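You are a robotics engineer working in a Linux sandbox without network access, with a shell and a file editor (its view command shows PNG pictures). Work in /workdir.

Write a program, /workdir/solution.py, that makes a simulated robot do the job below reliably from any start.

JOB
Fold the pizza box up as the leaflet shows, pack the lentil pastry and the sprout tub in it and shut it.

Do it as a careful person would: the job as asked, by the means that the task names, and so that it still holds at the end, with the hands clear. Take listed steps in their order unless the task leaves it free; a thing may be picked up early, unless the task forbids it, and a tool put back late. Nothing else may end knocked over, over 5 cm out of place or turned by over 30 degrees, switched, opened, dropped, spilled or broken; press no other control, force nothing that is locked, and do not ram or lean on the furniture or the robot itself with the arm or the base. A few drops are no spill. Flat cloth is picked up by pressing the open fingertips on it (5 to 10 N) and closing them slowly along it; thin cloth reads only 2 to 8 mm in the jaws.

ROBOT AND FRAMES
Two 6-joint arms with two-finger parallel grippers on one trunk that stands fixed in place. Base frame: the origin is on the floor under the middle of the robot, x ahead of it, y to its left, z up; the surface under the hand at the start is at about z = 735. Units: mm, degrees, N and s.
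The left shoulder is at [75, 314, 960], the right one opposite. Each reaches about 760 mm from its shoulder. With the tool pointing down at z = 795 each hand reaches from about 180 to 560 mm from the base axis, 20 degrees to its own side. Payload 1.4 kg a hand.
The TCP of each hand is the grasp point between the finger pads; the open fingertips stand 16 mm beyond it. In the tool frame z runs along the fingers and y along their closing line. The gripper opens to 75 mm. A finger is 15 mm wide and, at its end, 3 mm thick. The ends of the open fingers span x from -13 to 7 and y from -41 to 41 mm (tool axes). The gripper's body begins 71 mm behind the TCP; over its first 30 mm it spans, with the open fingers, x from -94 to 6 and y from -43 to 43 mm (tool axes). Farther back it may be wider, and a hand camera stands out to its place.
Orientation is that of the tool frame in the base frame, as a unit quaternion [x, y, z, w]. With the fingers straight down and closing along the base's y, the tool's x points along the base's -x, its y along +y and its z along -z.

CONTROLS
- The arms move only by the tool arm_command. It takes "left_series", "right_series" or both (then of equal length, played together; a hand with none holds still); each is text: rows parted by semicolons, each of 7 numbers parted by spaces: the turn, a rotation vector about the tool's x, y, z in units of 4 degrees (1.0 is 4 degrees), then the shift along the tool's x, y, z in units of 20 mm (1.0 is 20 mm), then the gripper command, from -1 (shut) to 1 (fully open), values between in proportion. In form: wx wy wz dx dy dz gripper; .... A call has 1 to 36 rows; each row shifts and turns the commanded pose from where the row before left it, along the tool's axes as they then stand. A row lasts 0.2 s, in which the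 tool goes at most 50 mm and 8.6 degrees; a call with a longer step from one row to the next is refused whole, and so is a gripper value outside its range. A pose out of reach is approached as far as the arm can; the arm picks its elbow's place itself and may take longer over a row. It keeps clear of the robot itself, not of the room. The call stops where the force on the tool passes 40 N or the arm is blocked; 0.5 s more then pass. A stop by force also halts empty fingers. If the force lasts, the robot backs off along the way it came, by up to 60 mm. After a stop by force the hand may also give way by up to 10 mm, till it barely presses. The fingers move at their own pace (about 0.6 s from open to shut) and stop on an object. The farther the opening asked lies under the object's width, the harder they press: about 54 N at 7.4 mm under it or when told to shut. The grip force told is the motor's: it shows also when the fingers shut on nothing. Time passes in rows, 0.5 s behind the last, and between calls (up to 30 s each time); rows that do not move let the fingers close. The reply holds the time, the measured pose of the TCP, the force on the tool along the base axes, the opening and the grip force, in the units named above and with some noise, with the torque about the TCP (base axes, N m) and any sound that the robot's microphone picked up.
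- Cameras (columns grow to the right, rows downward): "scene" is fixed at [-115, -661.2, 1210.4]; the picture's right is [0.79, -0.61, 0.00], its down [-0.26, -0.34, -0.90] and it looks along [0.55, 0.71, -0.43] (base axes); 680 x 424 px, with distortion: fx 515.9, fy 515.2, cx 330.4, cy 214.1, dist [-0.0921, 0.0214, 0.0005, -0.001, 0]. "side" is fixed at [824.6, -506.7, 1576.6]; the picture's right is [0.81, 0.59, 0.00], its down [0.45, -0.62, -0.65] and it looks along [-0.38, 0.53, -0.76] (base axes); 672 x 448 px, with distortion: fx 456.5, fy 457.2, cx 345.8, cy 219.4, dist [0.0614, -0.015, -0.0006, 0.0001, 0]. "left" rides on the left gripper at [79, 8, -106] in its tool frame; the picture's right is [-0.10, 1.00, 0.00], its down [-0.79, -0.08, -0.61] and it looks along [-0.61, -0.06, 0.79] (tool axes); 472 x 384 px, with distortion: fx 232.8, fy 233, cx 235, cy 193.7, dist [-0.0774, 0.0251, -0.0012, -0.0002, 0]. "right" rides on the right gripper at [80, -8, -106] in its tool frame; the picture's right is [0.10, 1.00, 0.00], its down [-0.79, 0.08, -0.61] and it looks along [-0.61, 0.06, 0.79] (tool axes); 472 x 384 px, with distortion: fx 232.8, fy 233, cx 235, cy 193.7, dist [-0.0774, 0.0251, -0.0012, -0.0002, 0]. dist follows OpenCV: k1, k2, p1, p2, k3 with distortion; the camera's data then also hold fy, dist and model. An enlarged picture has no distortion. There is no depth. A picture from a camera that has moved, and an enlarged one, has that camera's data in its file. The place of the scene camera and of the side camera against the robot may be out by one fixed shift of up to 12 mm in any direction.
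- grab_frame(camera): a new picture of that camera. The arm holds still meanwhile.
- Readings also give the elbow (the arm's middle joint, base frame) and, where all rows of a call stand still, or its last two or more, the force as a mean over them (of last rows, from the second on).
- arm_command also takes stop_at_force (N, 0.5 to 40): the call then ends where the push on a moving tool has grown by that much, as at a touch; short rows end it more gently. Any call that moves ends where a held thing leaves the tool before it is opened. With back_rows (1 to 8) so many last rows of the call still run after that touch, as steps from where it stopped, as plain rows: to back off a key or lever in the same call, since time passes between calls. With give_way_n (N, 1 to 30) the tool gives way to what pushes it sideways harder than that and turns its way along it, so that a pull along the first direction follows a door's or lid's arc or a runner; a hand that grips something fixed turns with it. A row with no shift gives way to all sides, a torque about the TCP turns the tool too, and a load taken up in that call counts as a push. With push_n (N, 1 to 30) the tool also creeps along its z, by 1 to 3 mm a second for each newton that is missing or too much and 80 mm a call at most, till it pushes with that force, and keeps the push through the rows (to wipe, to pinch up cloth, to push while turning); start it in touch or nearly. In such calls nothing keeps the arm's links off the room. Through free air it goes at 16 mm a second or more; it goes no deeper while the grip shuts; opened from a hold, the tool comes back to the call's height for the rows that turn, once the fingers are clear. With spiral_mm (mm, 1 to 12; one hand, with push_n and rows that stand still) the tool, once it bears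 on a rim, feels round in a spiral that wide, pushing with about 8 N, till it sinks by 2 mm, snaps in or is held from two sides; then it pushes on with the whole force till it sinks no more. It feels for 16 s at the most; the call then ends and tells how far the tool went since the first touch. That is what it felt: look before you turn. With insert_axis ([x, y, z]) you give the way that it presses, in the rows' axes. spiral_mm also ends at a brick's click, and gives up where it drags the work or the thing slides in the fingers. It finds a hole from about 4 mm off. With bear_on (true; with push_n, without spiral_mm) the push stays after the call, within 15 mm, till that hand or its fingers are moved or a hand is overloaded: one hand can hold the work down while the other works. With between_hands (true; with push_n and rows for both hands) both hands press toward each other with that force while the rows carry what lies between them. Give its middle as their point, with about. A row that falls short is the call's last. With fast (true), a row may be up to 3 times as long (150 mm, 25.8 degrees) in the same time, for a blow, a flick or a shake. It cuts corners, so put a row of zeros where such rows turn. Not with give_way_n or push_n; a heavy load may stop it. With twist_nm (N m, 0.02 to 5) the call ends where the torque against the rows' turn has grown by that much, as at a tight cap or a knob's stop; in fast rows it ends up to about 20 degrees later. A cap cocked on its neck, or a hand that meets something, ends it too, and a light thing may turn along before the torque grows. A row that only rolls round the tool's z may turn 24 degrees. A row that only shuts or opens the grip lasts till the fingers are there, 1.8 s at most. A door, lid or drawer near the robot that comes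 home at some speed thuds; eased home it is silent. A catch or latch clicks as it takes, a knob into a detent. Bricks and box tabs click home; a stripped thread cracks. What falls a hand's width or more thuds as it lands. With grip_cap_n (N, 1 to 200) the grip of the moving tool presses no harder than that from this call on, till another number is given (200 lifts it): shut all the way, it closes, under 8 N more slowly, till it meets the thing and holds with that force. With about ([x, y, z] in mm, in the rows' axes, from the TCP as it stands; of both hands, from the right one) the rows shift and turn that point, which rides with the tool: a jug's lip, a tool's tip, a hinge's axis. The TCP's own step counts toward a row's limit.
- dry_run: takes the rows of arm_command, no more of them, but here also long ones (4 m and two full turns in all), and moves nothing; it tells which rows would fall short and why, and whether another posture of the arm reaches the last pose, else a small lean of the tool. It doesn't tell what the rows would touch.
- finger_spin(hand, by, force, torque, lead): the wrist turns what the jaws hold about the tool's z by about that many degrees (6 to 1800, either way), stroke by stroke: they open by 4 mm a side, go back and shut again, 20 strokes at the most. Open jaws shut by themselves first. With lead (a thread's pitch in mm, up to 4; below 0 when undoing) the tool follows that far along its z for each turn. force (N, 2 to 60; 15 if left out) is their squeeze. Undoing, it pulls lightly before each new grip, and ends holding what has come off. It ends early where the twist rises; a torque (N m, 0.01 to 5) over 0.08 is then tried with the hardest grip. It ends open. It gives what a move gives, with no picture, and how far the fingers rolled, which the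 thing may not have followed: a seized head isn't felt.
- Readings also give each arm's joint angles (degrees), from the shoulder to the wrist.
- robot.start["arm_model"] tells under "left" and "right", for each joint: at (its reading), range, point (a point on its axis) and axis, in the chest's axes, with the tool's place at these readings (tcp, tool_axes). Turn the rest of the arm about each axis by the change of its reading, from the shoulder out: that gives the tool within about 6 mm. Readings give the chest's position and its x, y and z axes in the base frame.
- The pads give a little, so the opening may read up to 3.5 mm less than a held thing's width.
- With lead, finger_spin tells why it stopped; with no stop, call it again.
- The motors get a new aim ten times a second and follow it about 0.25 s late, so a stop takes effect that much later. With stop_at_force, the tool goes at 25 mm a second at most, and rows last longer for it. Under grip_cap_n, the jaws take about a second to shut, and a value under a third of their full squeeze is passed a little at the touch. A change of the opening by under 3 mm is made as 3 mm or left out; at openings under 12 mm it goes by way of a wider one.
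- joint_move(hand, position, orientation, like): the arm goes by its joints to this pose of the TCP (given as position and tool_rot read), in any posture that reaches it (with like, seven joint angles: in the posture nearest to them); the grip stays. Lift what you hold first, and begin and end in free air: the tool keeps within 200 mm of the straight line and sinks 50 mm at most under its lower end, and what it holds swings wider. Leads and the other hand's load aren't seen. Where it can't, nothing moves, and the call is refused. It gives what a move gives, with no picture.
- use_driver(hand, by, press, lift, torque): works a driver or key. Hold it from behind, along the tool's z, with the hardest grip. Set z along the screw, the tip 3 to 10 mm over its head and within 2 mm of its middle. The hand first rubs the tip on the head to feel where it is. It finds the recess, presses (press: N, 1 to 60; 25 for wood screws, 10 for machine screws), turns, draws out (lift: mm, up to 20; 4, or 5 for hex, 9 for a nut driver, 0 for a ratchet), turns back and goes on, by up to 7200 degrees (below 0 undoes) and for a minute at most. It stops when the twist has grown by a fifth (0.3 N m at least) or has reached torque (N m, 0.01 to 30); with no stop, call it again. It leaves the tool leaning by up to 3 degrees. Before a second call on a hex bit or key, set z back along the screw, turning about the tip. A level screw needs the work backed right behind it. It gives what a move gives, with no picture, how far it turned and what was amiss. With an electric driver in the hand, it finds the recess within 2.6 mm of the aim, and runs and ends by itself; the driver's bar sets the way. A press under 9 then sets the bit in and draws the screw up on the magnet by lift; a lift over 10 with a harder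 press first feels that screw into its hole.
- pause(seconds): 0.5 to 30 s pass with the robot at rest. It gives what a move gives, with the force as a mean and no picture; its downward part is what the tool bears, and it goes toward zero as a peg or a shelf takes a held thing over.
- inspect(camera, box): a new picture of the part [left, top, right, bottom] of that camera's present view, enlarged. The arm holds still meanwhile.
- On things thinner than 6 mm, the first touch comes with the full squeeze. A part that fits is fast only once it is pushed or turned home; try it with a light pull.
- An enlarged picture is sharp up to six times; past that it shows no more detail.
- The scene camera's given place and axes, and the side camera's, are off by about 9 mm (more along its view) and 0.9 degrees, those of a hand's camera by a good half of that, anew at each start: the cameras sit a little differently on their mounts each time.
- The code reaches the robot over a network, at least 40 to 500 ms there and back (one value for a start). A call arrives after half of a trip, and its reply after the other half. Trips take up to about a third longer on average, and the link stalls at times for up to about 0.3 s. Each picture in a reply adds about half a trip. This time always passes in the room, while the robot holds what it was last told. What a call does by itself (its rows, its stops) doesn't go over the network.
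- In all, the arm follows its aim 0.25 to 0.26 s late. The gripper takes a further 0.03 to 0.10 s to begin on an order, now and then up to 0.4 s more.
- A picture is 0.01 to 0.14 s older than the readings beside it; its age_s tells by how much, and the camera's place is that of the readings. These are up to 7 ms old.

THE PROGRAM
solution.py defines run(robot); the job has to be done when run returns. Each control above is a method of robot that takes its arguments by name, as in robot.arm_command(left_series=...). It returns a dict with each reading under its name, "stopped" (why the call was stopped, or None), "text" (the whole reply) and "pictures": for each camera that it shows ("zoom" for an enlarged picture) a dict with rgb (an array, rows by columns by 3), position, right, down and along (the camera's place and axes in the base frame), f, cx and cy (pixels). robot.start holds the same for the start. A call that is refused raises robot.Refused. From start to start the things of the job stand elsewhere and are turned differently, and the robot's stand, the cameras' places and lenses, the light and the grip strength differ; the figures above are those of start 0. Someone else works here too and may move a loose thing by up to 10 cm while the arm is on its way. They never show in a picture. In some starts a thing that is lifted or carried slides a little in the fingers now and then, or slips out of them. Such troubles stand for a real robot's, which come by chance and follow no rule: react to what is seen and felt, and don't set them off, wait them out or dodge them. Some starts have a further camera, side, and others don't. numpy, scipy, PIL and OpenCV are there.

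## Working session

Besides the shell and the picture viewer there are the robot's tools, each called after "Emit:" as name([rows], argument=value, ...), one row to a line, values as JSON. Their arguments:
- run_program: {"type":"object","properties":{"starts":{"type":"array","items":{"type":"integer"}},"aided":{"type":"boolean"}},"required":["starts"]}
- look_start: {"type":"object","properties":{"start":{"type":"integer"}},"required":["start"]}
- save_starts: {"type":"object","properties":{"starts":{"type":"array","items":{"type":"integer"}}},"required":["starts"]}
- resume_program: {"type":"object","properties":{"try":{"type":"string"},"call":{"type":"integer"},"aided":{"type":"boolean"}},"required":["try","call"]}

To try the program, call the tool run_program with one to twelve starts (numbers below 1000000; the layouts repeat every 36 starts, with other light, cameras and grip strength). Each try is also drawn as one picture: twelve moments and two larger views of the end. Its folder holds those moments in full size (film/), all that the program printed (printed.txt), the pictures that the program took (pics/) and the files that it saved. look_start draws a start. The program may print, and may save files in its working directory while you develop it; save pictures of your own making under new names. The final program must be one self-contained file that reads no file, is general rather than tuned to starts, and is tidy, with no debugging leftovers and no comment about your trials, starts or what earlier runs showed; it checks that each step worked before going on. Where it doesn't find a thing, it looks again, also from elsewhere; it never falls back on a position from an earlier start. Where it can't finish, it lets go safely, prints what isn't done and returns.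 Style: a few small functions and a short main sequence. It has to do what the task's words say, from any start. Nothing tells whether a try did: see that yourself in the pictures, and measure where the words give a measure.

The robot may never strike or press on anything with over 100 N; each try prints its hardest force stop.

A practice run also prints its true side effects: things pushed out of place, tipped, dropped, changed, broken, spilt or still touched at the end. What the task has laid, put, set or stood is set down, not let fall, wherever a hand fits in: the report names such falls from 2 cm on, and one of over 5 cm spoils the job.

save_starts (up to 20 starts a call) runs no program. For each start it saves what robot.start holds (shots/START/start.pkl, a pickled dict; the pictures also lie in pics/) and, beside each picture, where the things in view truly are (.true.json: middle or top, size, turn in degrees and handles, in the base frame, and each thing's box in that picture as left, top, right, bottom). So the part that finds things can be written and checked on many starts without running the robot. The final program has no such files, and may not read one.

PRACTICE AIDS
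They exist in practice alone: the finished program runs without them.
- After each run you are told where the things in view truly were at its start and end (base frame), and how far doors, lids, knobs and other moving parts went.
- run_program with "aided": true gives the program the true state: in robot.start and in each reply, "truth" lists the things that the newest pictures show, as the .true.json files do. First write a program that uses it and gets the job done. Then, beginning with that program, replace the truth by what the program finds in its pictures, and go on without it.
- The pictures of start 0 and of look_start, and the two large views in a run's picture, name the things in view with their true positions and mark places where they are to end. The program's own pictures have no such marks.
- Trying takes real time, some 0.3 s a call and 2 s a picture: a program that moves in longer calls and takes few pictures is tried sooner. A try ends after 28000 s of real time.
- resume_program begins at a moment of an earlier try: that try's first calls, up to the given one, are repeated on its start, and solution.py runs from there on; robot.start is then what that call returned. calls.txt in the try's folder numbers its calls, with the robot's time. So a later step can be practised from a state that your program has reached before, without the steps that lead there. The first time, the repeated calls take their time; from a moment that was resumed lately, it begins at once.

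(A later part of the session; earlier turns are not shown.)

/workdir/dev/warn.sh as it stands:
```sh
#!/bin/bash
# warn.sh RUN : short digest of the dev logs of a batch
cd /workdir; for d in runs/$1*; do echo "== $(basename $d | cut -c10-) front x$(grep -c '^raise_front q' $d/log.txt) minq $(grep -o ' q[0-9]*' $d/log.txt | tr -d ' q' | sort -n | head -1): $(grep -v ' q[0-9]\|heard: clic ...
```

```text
truly, at the end (base frame, mm): pizza box middle [380.0, -57.0, 736.0], turned 180.0 degrees; lentil pastry middle [344.0, -64.0, 752.0], turned -93.0 degrees; pizza box inside top [380.0, -59.0, 738.0], turned 180.0 degrees; sprout tub middle [414.0, -44.0, 755.0], turned -142.0 degrees; pizza box wall top middle [380.0, 32.0, 785.0], turned to 87.5 degrees (shut 90.0, open 0.0); pizza box back wall middle [380.0, -150.0, 761.0], turned to 87.5 degrees (shut 90.0, open 0.0); pizza box front wall middle [380.0, 35.0, 761.0], turned to 89.4 degrees (shut 90.0, open 0.0); pizza box inner wall middle [380.0, 28.0, 761.0], turned to 91.7 degrees (shut 90.0, open 0.0); pizza box right back ear middle [320.0, -145.0, 761.0], turned to 89.6 degrees (shut 90.0, open 0.0); pizza box right front ear middle [323.0, 32.0, 761.0], turned to 89.6 degrees (shut 90.0, open 0.0); pizza box lid flap middle [380.0, 23.0, 761.0], turned to 86.1 degrees (shut 90.0, open 0.0); pizza box left front ear middle [438.0, 31.0, 761.0], turned to 89.6 degrees (shut 90.0, open 0.0); pizza box left back ear middle [440.0, -146.0, 761.0], turned to 89.6 degrees (shut 90.0, open 0.0); pizza box lid middle [380.0, -64.0, 783.0], turned to 93.6 degrees (shut 90.0, open 0.0); pizza box right lid wing middle [298.0, -61.0, 764.0], turned to 90.8 degrees (shut 90.0, open 0.0); pizza box right side middle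 [293.0, -57.0, 761.0], turned to 89.4 degrees (shut 90.0, open 0.0)
truly, parts that move: pizza box right back ear turns from 90 (shut) to 0 (open) degrees: 0 at the start, -27.9 to 160.7 on the way, 89.6 at the end; pizza box right side turns from 90 (shut) to 0 (open) degrees: 0 at the start, 0 to 146.6 on the way, 89.4 at the end; pizza box back wall turns from 90 (shut) to 0 (open) degrees: -0 at the start, -1 to 90.5 on the way, 87.5 at the end; pizza box right lid wing turns from 90 (shut) to 0 (open) degrees: 0 at the start, 0 to 159.6 on the way, 90.8 at the end; pizza box lid turns from 90 (shut) to 0 (open) degrees: 0 at the start, -1.1 to 93.6 on the way, 93.6 at the end; pizza box right front ear turns from 90 (shut) to 0 (open) degrees: -0 at the start, -27.9 to 138.3 on the way, 89.6 at the end; pizza box front wall turns from 90 (shut) to 0 (open) degrees: -0 at the start, -4.8 to 90.5 on the way, 89.4 at the end; pizza box left back ear turns from 90 (shut) to 0 (open) degrees: 0 at the start, -35 to 159.1 on the way, 89.6 at the end

start 3562: the program ran to its end; ended at 1147 s after 691 calls; force stops 0; side effects: none; picture: runs/106_start3562/film.png
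truly, at the start (base frame, mm): pizza box middle [409.0, -45.0, 736.0], turned -172.0 degrees; lentil pastry middle [351.0, 260.0, 749.0], turned -81.0 degrees; pizza box inside top [410.0, -47.0, 738.0], turned -172.0 degrees; sprout tub middle [454.0, 251.0, 752.0], turned -117.0 degrees; pizza box right side middle [300.0, -61.0, 736.0], turned to 0.0 degrees (shut 90.0, open 0.0); pizza box right back ear middle [317.0, -175.0, 736.0], turned to 0.0 degrees (shut 90.0, open 0.0); pizza box back wall middle [426.0, -160.0, 736.0], turned to -0.0 degrees (shut 90.0, open 0.0); pizza box right front ear middle [283.0, 55.0, 736.0], turned to -0.0 degrees (shut 90.0, open 0.0); pizza box front wall middle [393.0, 69.0, 736.0], turned to -0.0 degrees (shut 90.0, open 0.0); pizza box right lid wing middle [343.0, -287.0, 736.0], turned to 0.0 degrees (shut 90.0, open 0.0); pizza box wall top middle [389.0, 96.0, 736.0], turned to -0.0 degrees (shut 90.0, open 0.0); pizza box lid middle [442.0, -269.0, 736.0], turned to 0.0 degrees (shut 90.0, open 0.0); pizza box left side middle [519.0, -29.0, 736.0], turned to 0.0 degrees (shut 90.0, open 0.0); pizza box left back ear middle [535.0, -143.0, 736.0], turned to 0.0 degrees (shut 90.0, open 0.0); pizza box inner wall middle [385.0, 123.0, 736.0], turned to 0.0 degrees (shut 90.0, open 0.0); pizza box left front ear middle [502.0, 87.0, 736.0], turned to -0.0 degrees (shut 90.0, open 0.0)
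truly, at the end (base frame, mm): pizza box middle [379.0, -59.0, 736.0], turned 179.0 degrees; lentil pastry middle [342.0, -60.0, 752.0], turned -91.0 degrees; pizza box inside top [379.0, -61.0, 738.0], turned 179.0 degrees; sprout tub middle [415.0, -45.0, 755.0], turned -156.0 degrees; pizza box wall top middle [380.0, 29.0, 785.0], turned to 87.2 degrees (shut 90.0, open 0.0); pizza box front wall middle [380.0, 33.0, 761.0], turned to 89.4 degrees (shut 90.0, open 0.0); pizza box back wall middle [378.0, -152.0, 761.0], turned to 87.4 degrees (shut 90.0, open 0.0); pizza box right front ear middle [323.0, 30.0, 761.0], turned to 89.6 degrees (shut 90.0, open 0.0); pizza box inner wall middle [380.0, 26.0, 761.0], turned to 92.0 degrees (shut 90.0, open 0.0); pizza box right back ear middle [318.0, -147.0, 761.0], turned to 89.5 degrees (shut 90.0, open 0.0); pizza box lid flap middle [380.0, 21.0, 762.0], turned to 86.1 degrees (shut 90.0, open 0.0); pizza box left front ear middle [438.0, 28.0, 761.0], turned to 89.6 degrees (shut 90.0, open 0.0); pizza box left back ear middle [438.0, -148.0, 761.0], turned to 89.4 degrees (shut 90.0, open 0.0); pizza box lid middle [379.0, -66.0, 783.0], turned to 93.6 degrees (shut 90.0, open 0.0); pizza box right lid wing middle [297.0, -62.0, 764.0], turned to 90.4 degrees (shut 90.0, open 0.0); pizza box right side middle [292.0, -58.0, 761.0], turned to 89.4 degrees (shut 90.0, open 0.0)
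truly, parts that move: pizza box right side turns from 90 (shut) to 0 (open) degrees: 0 at the start, 0 to 142 on the way, 89.4 at the end; pizza box right back ear turns from 90 (shut) to 0 (open) degrees: 0 at the start, -16.1 to 160.8 on the way, 89.5 at the end; pizza box back wall turns from 90 (shut) to 0 (open) degrees: -0 at the start, -2.5 to 90.5 on the way, 87.4 at the end; pizza box right front ear turns from 90 (shut) to 0 (open) degrees: -0 at the start, -16.1 to 138.2 on the way, 89.6 at the end; pizza box front wall turns from 90 (shut) to 0 (open) degrees: -0 at the start, -3.6 to 90.7 on the way, 89.4 at the end; pizza box right lid wing turns from 90 (shut) to 0 (open) degrees: 0 at the start, 0 to 159 on the way, 90.4 at the end; pizza box wall top turns from 90 (shut) to 0 (open) degrees: -0 at the start, -0 to 98.6 on the way, 87.2 at the end; pizza box lid turns from 90 (shut) to 0 (open) degrees: 0 at the start, -1.2 to 93.6 on the way, 93.6 at the end

start 3599: the program ran to its end; ended at 1499 s after 853 calls; force stops 0; side effects: none; picture: runs/106_start3599/film.png
truly, at the start (base frame, mm): pizza box middle [425.0, -177.0, 736.0], turned -173.0 degrees; lentil pastry middle [335.0, 87.0, 749.0], turned -112.0 degrees; pizza box inside top [426.0, -179.0, 738.0], turned -173.0 degrees; sprout tub middle [467.0, 125.0, 752.0], turned -104.0 degrees; pizza box right side middle [315.0, -191.0, 736.0], turned to 0.0 degrees (shut 90.0, open 0.0); pizza box right back ear middle [330.0, -305.0, 736.0], turned to 0.0 degrees (shut 90.0, open 0.0); pizza box back wall middle [439.0, -292.0, 736.0], turned to -0.0 degrees (shut 90.0, open 0.0); pizza box right front ear middle [301.0, -74.0, 736.0], turned to -0.0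 degrees (shut 90.0, open 0.0); pizza box front wall middle [411.0, -62.0, 736.0], turned to -0.0 degrees (shut 90.0, open 0.0); pizza box right lid wing middle [353.0, -417.0, 736.0], turned to 0.0 degrees (shut 90.0, open 0.0); pizza box wall top middle [408.0, -35.0, 736.0], turned to -0.0 degrees (shut 90.0, open 0.0); pizza box left side middle [535.0, -164.0, 736.0], turned to 0.0 degrees (shut 90.0, open 0.0); pizza box lid middle [453.0, -402.0, 736.0], turned to 0.0 degrees (shut 90.0, open 0.0); pizza box inner wall middle [405.0, -8.0, 736.0], turned to 0.0 degrees (shut 90.0, open 0.0); pizza box left back ear middle [549.0, -278.0, 736.0], turned to 0.0 degrees (shut 90.0, open 0.0); pizza box left front ear middle [521.0, -47.0, 736.0], turned to -0.0 degrees (shut 90.0, open 0.0)
truly, at the end (base frame, mm): pizza box middle [379.0, -47.0, 736.0], turned 179.0 degrees; lentil pastry middle [343.0, -55.0, 752.0], turned -89.0 degrees; pizza box inside top [379.0, -49.0, 738.0], turned 179.0 degrees; sprout tub middle [415.0, -31.0, 755.0], turned -126.0 degrees; pizza box wall top middle [380.0, 41.0, 785.0], turned to 87.4 degrees (shut 90.0, open 0.0); pizza box front wall middle [380.0, 45.0, 761.0], turned to 89.4 degrees (shut 90.0, open 0.0); pizza box right front ear middle [323.0, 42.0, 761.0], turned to 89.6 degrees (shut 90.0, open 0.0); pizza box inner wall middle [380.0, 38.0, 761.0], turned to 91.8 degrees (shut 90.0, open 0.0); pizza box lid flap middle [380.0, 33.0, 762.0], turned to 86.3 degrees (shut 90.0, open 0.0); pizza box back wall middle [379.0, -140.0, 761.0], turned to 87.4 degrees (shut 90.0, open 0.0); pizza box left front ear middle [438.0, 41.0, 761.0], turned to 89.6 degrees (shut 90.0, open 0.0); pizza box right back ear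 middle [319.0, -135.0, 761.0], turned to 89.5 degrees (shut 90.0, open 0.0); pizza box left back ear middle [438.0, -136.0, 761.0], turned to 89.5 degrees (shut 90.0, open 0.0); pizza box lid middle [379.0, -54.0, 783.0], turned to 93.4 degrees (shut 90.0, open 0.0); pizza box right lid wing middle [298.0, -50.0, 764.0], turned to 90.4 degrees (shut 90.0, open 0.0); pizza box right side middle [293.0, -46.0, 761.0], turned to 89.4 degrees (shut 90.0, open 0.0)
truly, parts that move: pizza box right side turns from 90 (shut) to 0 (open) degrees: 0 at the start, 0 to 140.4 on the way, 89.4 at the end; pizza box right back ear turns from 90 (shut) to 0 (open) degrees: 0 at the start, -12.2 to 161 on the way, 89.5 at the end; pizza box back wall turns from 90 (shut) to 0 (open) degrees: -0 at the start, -2 to 90.5 on the way, 87.4 at the end; pizza box right front ear turns from 90 (shut) to 0 (open) degrees: -0 at the start, -12.2 to 138.3 on the way, 89.6 at the end; pizza box front wall turns from 90 (shut) to 0 (open) degrees: -0 at the start, -1.9 to 91 on the way, 89.4 at the end; pizza box right lid wing turns from 90 (shut) to 0 (open) degrees: 0 at the start, 0 to 157.9 on the way, 90.4 at the end; pizza box wall top turns from 90 (shut) to 0 (open) degrees: -0 at the start, -0.3 to 98.5 on the way, 87.4 at the end; pizza box left side turns from 90 (shut) to 0 (open) degrees: 0 at the start, 0 to 150.5 on the way, 89.4 at the end

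start 3636: the program ran to its end; ended at 1180 s after 724 calls; force stops 0; side effects: none; picture: runs/106_start3636/film.png
truly, at the start (base frame, mm): pizza box middle [458.0, -24.0, 736.0], turned 167.0 degrees; lentil pastry middle [396.0, 270.0, 749.0], turned -57.0 degrees; pizza box inside top [457.0, -26.0, 738.0], turned 167.0 degrees; sprout tub middle [543.0, 249.0, 752.0], turned -99.0 degrees; pizza box lid flap middle [384.0, -348.0, 736.0], turned to 0.0 degrees (shut 90.0, open 0.0); pizza box lid middle [407.0, -245.0, 736.0], turned to 0.0 degrees (shut 90.0, open 0.0); pizza box left lid wing middle [505.0, -270.0, 736.0], turned to 0.0 degrees (shut 90.0, open 0.0); pizza box right lid wing middle [308.0, -226.0, 736.0], turned to 0.0 degrees (shut 90.0, open 0.0); pizza box back wall middle [432.0, -137.0, 736.0], turned to -0.0 degrees (shut 90.0, open 0.0); pizza box left back ear middle [540.0, -161.0, 736.0], turned to 0.0 degrees (shut 90.0, open 0.0); pizza box right back ear middle [324.0, -112.0, 736.0], turned to 0.0 degrees (shut 90.0, open 0.0)
truly, at the end (base frame, mm): pizza box middle [376.0, -54.0, 736.0], turned 178.0 degrees; lentil pastry middle [339.0, -61.0, 752.0], turned -92.0 degrees; pizza box inside top [376.0, -56.0, 738.0], turned 178.0 degrees; sprout tub middle [410.0, -39.0, 755.0], turned -137.0 degrees; pizza box wall top middle [378.0, 34.0, 785.0], turned to 87.3 degrees (shut 90.0, open 0.0); pizza box front wall middle [379.0, 37.0, 761.0], turned to 89.4 degrees (shut 90.0, open 0.0); pizza box inner wall middle [378.0, 30.0, 761.0], turned to 91.8 degrees (shut 90.0, open 0.0); pizza box right front ear middle [321.0, 36.0, 761.0], turned to 89.6 degrees (shut 90.0, open 0.0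); pizza box lid flap middle [378.0, 26.0, 762.0], turned to 86.8 degrees (shut 90.0, open 0.0); pizza box back wall middle [374.0, -147.0, 761.0], turned to 87.8 degrees (shut 90.0, open 0.0); pizza box right back ear middle [314.0, -141.0, 761.0], turned to 90.0 degrees (shut 90.0, open 0.0); pizza box left front ear middle [436.0, 32.0, 761.0], turned to 89.6 degrees (shut 90.0, open 0.0); pizza box left back ear middle [433.0, -144.0, 761.0], turned to 90.1 degrees (shut 90.0, open 0.0); pizza box lid middle [376.0, -61.0, 783.0], turned to 93.0 degrees (shut 90.0, open 0.0); pizza box right lid wing middle [294.0, -56.0, 764.0], turned to 90.8 degrees (shut 90.0, open 0.0); pizza box right side middle [289.0, -52.0, 761.0], turned to 89.3 degrees (shut 90.0, open 0.0)
truly, parts that move: pizza box lid flap turns from 90 (shut) to 0 (open) degrees: 0 at the start, -17.4 to 116.9 on the way, 86.8 at the end; pizza box lid turns from 90 (shut) to 0 (open) degrees: 0 at the start, -2.5 to 93 on the way, 93 at the end; pizza box left lid wing turns from 90 (shut) to 0 (open) degrees: 0 at the start, 0 to 157.7 on the way, 90.5 at the end; pizza box right lid wing turns from 90 (shut) to 0 (open) degrees: 0 at the start, 0 to 159.6 on the way, 90.8 at the end; pizza box back wall turns from 90 (shut) to 0 (open) degrees: -0 at the start, -1 to 90.5 on the way, 87.8 at the end; pizza box left back ear turns from 90 (shut) to 0 (open) degrees: 0 at the start, -33.2 to 160.6 on the way, 90.1 at the end; pizza box right back ear turns from 90 (shut) to 0 (open) degrees: 0 at the start, -15.8 to 160.7 on the way, 90 at the end; pizza box right side turns from 90 (shut) to 0 (open) degrees: 0 at the start, 0 to 141.9 on the way, 89.3 at the end

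start 3673: the program ran to its end; ended at 1235 s after 815 calls; force stops 0; side effects: none; picture: runs/106_start3673/film.png
truly, at the start (base frame, mm): pizza box middle [508.0, -192.0, 736.0], turned 177.0 degrees; lentil pastry middle [459.0, 140.0, 749.0], turned -78.0 degrees; pizza box inside top [508.0, -194.0, 738.0], turned 177.0 degrees; sprout tub middle [558.0, 76.0, 752.0], turned -91.0 degrees; pizza box right front ear middle [403.0, -69.0, 736.0], turned to -0.0 degrees (shut 90.0, open 0.0); pizza box right side middle [397.0, -187.0, 736.0], turned to 0.0 degrees (shut 90.0, open 0.0); pizza box right back ear middle [391.0, -302.0, 736.0], turned to 0.0 degrees (shut 90.0, open 0.0); pizza box front wall middle [514.0, -77.0, 736.0], turned to -0.0 degrees (shut 90.0, open 0.0); pizza box wall top middle [515.0, -49.0, 736.0], turned to -0.0 degrees (shut 90.0, open 0.0); pizza box inner wall middle [517.0, -23.0, 736.0], turned to 0.0 degrees (shut 90.0, open 0.0); pizza box back wall middle [501.0, -308.0, 736.0], turned to -0.0 degrees (shut 90.0, open 0.0); pizza box right lid wing middle [395.0, -416.0, 736.0], turned to 0.0 degrees (shut 90.0, open 0.0)
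truly, at the end (base frame, mm): pizza box middle [381.0, -64.0, 736.0], turned 180.0 degrees; lentil pastry middle [345.0, -70.0, 752.0], turned -93.0 degrees; pizza box inside top [381.0, -66.0, 738.0], turned 180.0 degrees; sprout tub middle [417.0, -52.0, 755.0], turned -113.0 degrees; pizza box wall top middle [382.0, 24.0, 785.0], turned to 86.0 degrees (shut 90.0, open 0.0); pizza box front wall middle [382.0, 27.0, 761.0], turned to 89.4 degrees (shut 90.0, open 0.0); pizza box back wall middle [380.0, -157.0, 761.0], turned to 87.4 degrees (shut 90.0, open 0.0); pizza box lid flap middle [382.0, 16.0, 765.0], turned to 86.9 degrees (shut 90.0, open 0.0); pizza box inner wall middle [382.0, 20.0, 761.0], turned to 93.2 degrees (shut 90.0, open 0.0); pizza box right front ear middle [324.0, 24.0, 761.0], turned to 89.6 degrees (shut 90.0, open 0.0); pizza box right back ear middle [320.0, -152.0, 761.0], turned to 89.5 degrees (shut 90.0, open 0.0); pizza box left front ear middle [439.0, 23.0, 761.0], turned to 89.6 degrees (shut 90.0, open 0.0); pizza box left back ear middle [440.0, -153.0, 761.0], turned to 89.4 degrees (shut 90.0, open 0.0); pizza box lid middle [381.0, -72.0, 784.0], turned to 92.7 degrees (shut 90.0, open 0.0); pizza box right lid wing middle [299.0, -68.0, 766.0], turned to 90.1 degrees (shut 90.0, open 0.0); pizza box right side middle [294.0, -64.0, 761.0], turned to 89.2 degrees (shut 90.0, open 0.0)
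truly, parts that move: pizza box right front ear turns from 90 (shut) to 0 (open) degrees: -0 at the start, -21.6 to 137.8 on the way, 89.6 at the end; pizza box right side turns from 90 (shut) to 0 (open) degrees: 0 at the start, 0 to 144 on the way, 89.2 at the end; pizza box right back ear turns from 90 (shut) to 0 (open) degrees: 0 at the start, -21.6 to 160.3 on the way, 89.5 at the end; pizza box front wall turns from 90 (shut) to 0 (open) degrees: -0 at the start, -2.5 to 90.9 on the way, 89.4 at the end; pizza box wall top turns from 90 (shut) to 0 (open) degrees: -0 at the start, -0.3 to 98.4 on the way, 86 at the end; pizza box inner wall turns from 90 (shut) to 0 (open) degrees: 0 at the start, 0 to 110.3 on the way, 93.2 at the end; pizza box back wall turns from 90 (shut) to 0 (open) degrees: -0 at the start, -1.2 to 90.5 on the way, 87.4 at the end; pizza box right lid wing turns from 90 (shut) to 0 (open) degrees: 0 at the start, 0 to 158.1 on the way, 90.1 at the end

start 3710: the program ran to its end; ended at 1281 s after 754 calls; force stops 0; side effects: none; picture: runs/106_start3710/film.png
truly, at the start (base frame, mm): pizza box middle [405.0, -171.0, 736.0], turned 173.0 degrees; lentil pastry middle [358.0, 93.0, 749.0], turned -82.0 degrees; pizza box inside top [405.0, -172.0, 738.0], turned 173.0 degrees; sprout tub middle [460.0, 123.0, 752.0], turned -111.0 degrees; pizza box right side middle [295.0, -157.0, 736.0], turned to 0.0 degrees (shut 90.0, open 0.0); pizza box right back ear middle [281.0, -271.0, 736.0], turned to 0.0 degrees (shut 90.0, open 0.0); pizza box back wall middle [391.0, -286.0, 736.0], turned to -0.0 degrees (shut 90.0, open 0.0); pizza box right front ear middle [310.0, -41.0, 736.0], turned to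 -0.0 degrees (shut 90.0, open 0.0); pizza box inner wall middle [426.0, -2.0, 736.0], turned to 0.0 degrees (shut 90.0, open 0.0); pizza box front wall middle [420.0, -56.0, 736.0], turned to -0.0 degrees (shut 90.0, open 0.0); pizza box wall top middle [423.0, -29.0, 736.0], turned to -0.0 degrees (shut 90.0, open 0.0); pizza box left side middle [515.0, -185.0, 736.0], turned to 0.0 degrees (shut 90.0, open 0.0); pizza box left back ear middle [501.0, -299.0, 736.0], turned to 0.0 degrees (shut 90.0, open 0.0); pizza box right lid wing middle [277.0, -386.0, 736.0], turned to 0.0 degrees (shut 90.0, open 0.0); pizza box lid middle [377.0, -395.0, 736.0], turned to 0.0 degrees (shut 90.0, open 0.0); pizza box left front ear middle [530.0, -68.0, 736.0], turned to -0.0 degrees (shut 90.0, open 0.0)
truly, at the end (base frame, mm): pizza box middle [379.0, -55.0, 736.0], turned 179.0 degrees; lentil pastry middle [341.0, -63.0, 752.0], turned -91.0 degrees; pizza box inside top [379.0, -57.0, 738.0], turned 179.0 degrees; sprout tub middle [417.0, -41.0, 755.0], turned -133.0 degrees; pizza box wall top middle [380.0, 34.0, 785.0], turned to 85.3 degrees (shut 90.0, open 0.0); pizza box front wall middle [380.0, 37.0, 761.0], turned to 89.4 degrees (shut 90.0, open 0.0); pizza box back wall middle [378.0, -148.0, 761.0], turned to 87.4 degrees (shut 90.0, open 0.0); pizza box inner wall middle [380.0, 30.0, 761.0], turned to 93.8 degrees (shut 90.0, open 0.0); pizza box lid flap middle [380.0, 25.0, 763.0], turned to 86.6 degrees (shut 90.0, open 0.0); pizza box right back ear middle [318.0, -143.0, 761.0], turned to 89.5 degrees (shut 90.0, open 0.0); pizza box left front ear middle [437.0, 33.0, 761.0], turned to 89.6 degrees (shut 90.0, open 0.0); pizza box left back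 ear middle [438.0, -144.0, 761.0], turned to 89.5 degrees (shut 90.0, open 0.0); pizza box lid middle [379.0, -62.0, 784.0], turned to 93.0 degrees (shut 90.0, open 0.0); pizza box right lid wing middle [297.0, -58.0, 765.0], turned to 91.2 degrees (shut 90.0, open 0.0); pizza box right side middle [292.0, -54.0, 761.0], turned to 89.3 degrees (shut 90.0, open 0.0); pizza box left lid wing middle [461.0, -60.0, 765.0], turned to 90.3 degrees (shut 90.0, open 0.0)
truly, parts that move: pizza box right side turns from 90 (shut) to 0 (open) degrees: 0 at the start, 0 to 142 on the way, 89.3 at the end; pizza box right back ear turns from 90 (shut) to 0 (open) degrees: 0 at the start, -16.3 to 160 on the way, 89.5 at the end; pizza box back wall turns from 90 (shut) to 0 (open) degrees: -0 at the start, -1.9 to 90.5 on the way, 87.4 at the end; pizza box right front ear turns from 90 (shut) to 0 (open) degrees: -0 at the start, -16.3 to 137.8 on the way, 89.6 at the end; pizza box inner wall turns from 90 (shut) to 0 (open) degrees: 0 at the start, 0 to 110.1 on the way, 93.8 at the end; pizza box front wall turns from 90 (shut) to 0 (open) degrees: -0 at the start, -4.3 to 91.3 on the way, 89.4 at the end; pizza box wall top turns from 90 (shut) to 0 (open) degrees: -0 at the start, -0 to 98.1 on the way, 85.3 at the end; pizza box left side turns from 90 (shut) to 0 (open) degrees: 0 at the start, 0 to 145.9 on the way, 89.3 at the end

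start 3747: the program ran to its end; ended at 1321 s after 735 calls; force stops 0; side effects: none; picture: runs/106_start3747/film.png
truly, at the start (base frame, mm): pizza box middle [443.0, -20.0, 736.0], turned -177.0 degrees; lentil pastry middle [318.0, 246.0, 749.0], turned -119.0 degrees; pizza box inside top [443.0, -22.0, 738.0], turned -177.0 degrees; sprout tub middle [475.0, 250.0, 752.0], turned -68.0 degrees; pizza box lid flap middle [458.0, -352.0, 736.0], turned to 0.0 degrees (shut 90.0, open 0.0); pizza box inner wall middle [436.0, 150.0, 736.0], turned to 0.0 degrees (shut 90.0, open 0.0); pizza box right front ear middle [328.0, 92.0, 736.0], turned to -0.0 degrees (shut 90.0, open 0.0); pizza box wall top middle [437.0, 123.0, 736.0], turned to -0.0 degrees (shut 90.0, open 0.0); pizza box front wall middle [438.0, 96.0, 736.0], turned to -0.0 degrees (shut 90.0, open 0.0); pizza box right lid wing middle [353.0, -254.0, 736.0], turned to 0.0 degrees (shut 90.0, open 0.0); pizza box lid middle [453.0, -246.0, 736.0], turned to 0.0 degrees (shut 90.0, open 0.0); pizza box right side middle [333.0, -25.0, 736.0], turned to 0.0 degrees (shut 90.0, open 0.0); pizza box left front ear middle [549.0, 102.0, 736.0], turned to -0.0 degrees (shut 90.0, open 0.0); pizza box left lid wing middle [554.0, -245.0, 736.0], turned to 0.0 degrees (shut 90.0, open 0.0); pizza box right back ear middle [338.0, -140.0, 736.0], turned to 0.0 degrees (shut 90.0, open 0.0); pizza box left side middle [554.0, -15.0, 736.0], turned to 0.0 degrees (shut 90.0, open 0.0)
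truly, at the end (base frame, mm): pizza box middle [387.0, -44.0, 736.0], turned -179.0 degrees; lentil pastry middle [351.0, -43.0, 752.0], turned 91.0 degrees; pizza box inside top [387.0, -46.0, 738.0], turned -179.0 degrees; sprout tub middle [423.0, -31.0, 755.0], turned -104.0 degrees; pizza box wall top middle [386.0, 44.0, 785.0], turned to 85.8 degrees (shut 90.0, open 0.0); pizza box front wall middle [386.0, 47.0, 761.0], turned to 89.4 degrees (shut 90.0, open 0.0); pizza box inner wall middle [386.0, 40.0, 761.0], turned to 93.3 degrees (shut 90.0, open 0.0); pizza box right front ear middle [328.0, 43.0, 761.0], turned to 89.6 degrees (shut 90.0, open 0.0); pizza box lid flap middle [386.0, 36.0, 762.0], turned to 86.2 degrees (shut 90.0, open 0.0); pizza box back wall middle [388.0, -137.0, 761.0], turned to 87.5 degrees (shut 90.0, open 0.0); pizza box right back ear middle [328.0, -133.0, 761.0], turned to 89.7 degrees (shut 90.0, open 0.0); pizza box left front ear middle [443.0, 45.0, 761.0], turned to 89.6 degrees (shut 90.0, open 0.0); pizza box left back ear middle [447.0, -132.0, 761.0], turned to 89.7 degrees (shut 90.0, open 0.0); pizza box lid middle [387.0, -51.0, 783.0], turned to 93.6 degrees (shut 90.0, open 0.0); pizza box right lid wing middle [305.0, -49.0, 764.0], turned to 90.4 degrees (shut 90.0, open 0.0); pizza box right side middle [300.0, -45.0, 761.0], turned to 89.4 degrees (shut 90.0, open 0.0)
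truly, parts that move: pizza box lid flap turns from 90 (shut) to 0 (open) degrees: 0 at the start, -16.8 to 113.5 on the way, 86.2 at the end; pizza box inner wall turns from 90 (shut) to 0 (open) degrees: 0 at the start, 0 to 107.8 on the way, 93.3 at the end; pizza box right front ear turns from 90 (shut) to 0 (open) degrees: -0 at the start, -20.5 to 137 on the way, 89.6 at the end; pizza box wall top turns from 90 (shut) to 0 (open) degrees: -0 at the start, -0.1 to 98.4 on the way, 85.8 at the end; pizza box front wall turns from 90 (shut) to 0 (open) degrees: -0 at the start, -3 to 90.8 on the way, 89.4 at the end; pizza box right lid wing turns from 90 (shut) to 0 (open) degrees: 0 at the start, 0 to 157.4 on the way, 90.4 at the end; pizza box lid turns from 90 (shut) to 0 (open) degrees: 0 at the start, -1.2 to 93.6 on the way, 93.6 at the end; pizza box right side turns from 90 (shut) to 0 (open) degrees: 0 at the start, 0 to 143.6 on the way, 89.4 at the end
```

```bash
cd /workdir && ls src && diff <(cat src/[a-y]_*.py) dev/old/final_c14b.py && echo same; cat src/[a-y]_*.py > solution.py; python3 -m py_compile solution.py && wc solution.py; awk 'length>120' solution.py | wc -l; grep -n "open(\|pickle\|truth\|imwrite\|save\|DEBUG\|dbg" solution.py; dev/warn.sh 106
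```

```text
a_geo.py
b_kin.py
c_belief.py
d_vision.py
e_fit.py
f_rig.py
g_look.py
h_fold.py
j_tray.py
k_lid.py
l_food.py
m_main.py
same
 1742 10347 78990 solution.py
0
== 2452 front x1 minq 70: cal 89|edge 254.0|cal 75|  # 666 stopped in row 3 (left hand): the force on the tool changed by as m|
== 2785 front x1 minq 68: cal 78|edge 252.0|  # 50 stopped in row 5 (left hand): the force on the tool changed by as mu|cal 69|  # 713 stopped in row 2 (left hand): the force on the tool changed by as m|
== 3340 front x1 minq 75: cal 95|edge 140.0|cal 93|  # 137 stopped in row 1 (right hand): F 40 N|raise_wall: the right hand met too much resistance|  # 722 stopped in row 13 (left hand): the force on the tool changed by as |
== 3414 front x1 minq 76: cal 94|edge 244.0|cal 88|  # 614 stopped in row 3 (left hand): the force on the tool changed by as m|
== 3488 front x1 minq 70: cal 92|edge 234.0|cal 90|
== 3525 front x1 minq 64: cal 93|edge 246.0|  # 61 stopped in row 2 (left hand): the force on the tool changed by as mu|cal 93|  # 186 stopped in row 4 (right hand): F 40 N|raise_wall: the right hand met too much resistance|  # 235 stopped in row 16 (right hand): the held thing left the tool|raise_wall: the near wall slipped off the finger|  # 236 stopped in row 1 (right hand): the held thing left the tool|move_food: the lentil pastry is not where it was|
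== 3562 front x1 minq 72: cal 92|edge 140.0|cal 91|
== 3599 front x1 minq 72: cal 87|edge 252.0|  # 43 stopped in row 3 (left hand): the force on the tool changed by as mu|move_food: the lentil pastry is not where it was|  # 96 stopped in row 1 (left hand): the held thing left the tool|move_food: the lentil pastry slipped out of the fingers|move_food: the lentil pastry is not where it was|get_ready: the lentil pastry is still in the way|cal 86|edge 240.0|cal 83|
== 3636 front x1 minq 77: cal 89|edge 252.0|cal 76|  # 654 stopped in row 4 (left hand): the force on the tool changed by as m|
== 3673 front x1 minq 66: cal 94|edge 298.0|  # 52 stopped in row 10 (left hand): the force on the tool changed by as m|  # 81 stopped in row 1 (left hand): the force on the tool changed by as mu|cal 81|  # 580 right hand OOR|  # 740 stopped in row 4 (left hand): the force on the tool changed by as m|
== 3710 front x1 minq 71: cal 88|edge 140.0|  # 45 stopped in row 2 (left hand): the force on the tool changed by as mu|cal 87|
== 3747 front x1 minq 67: cal 84|edge 236.0|cal 85|  # 665 stopped in row 10 (left hand): the force on the tool changed by as |
```

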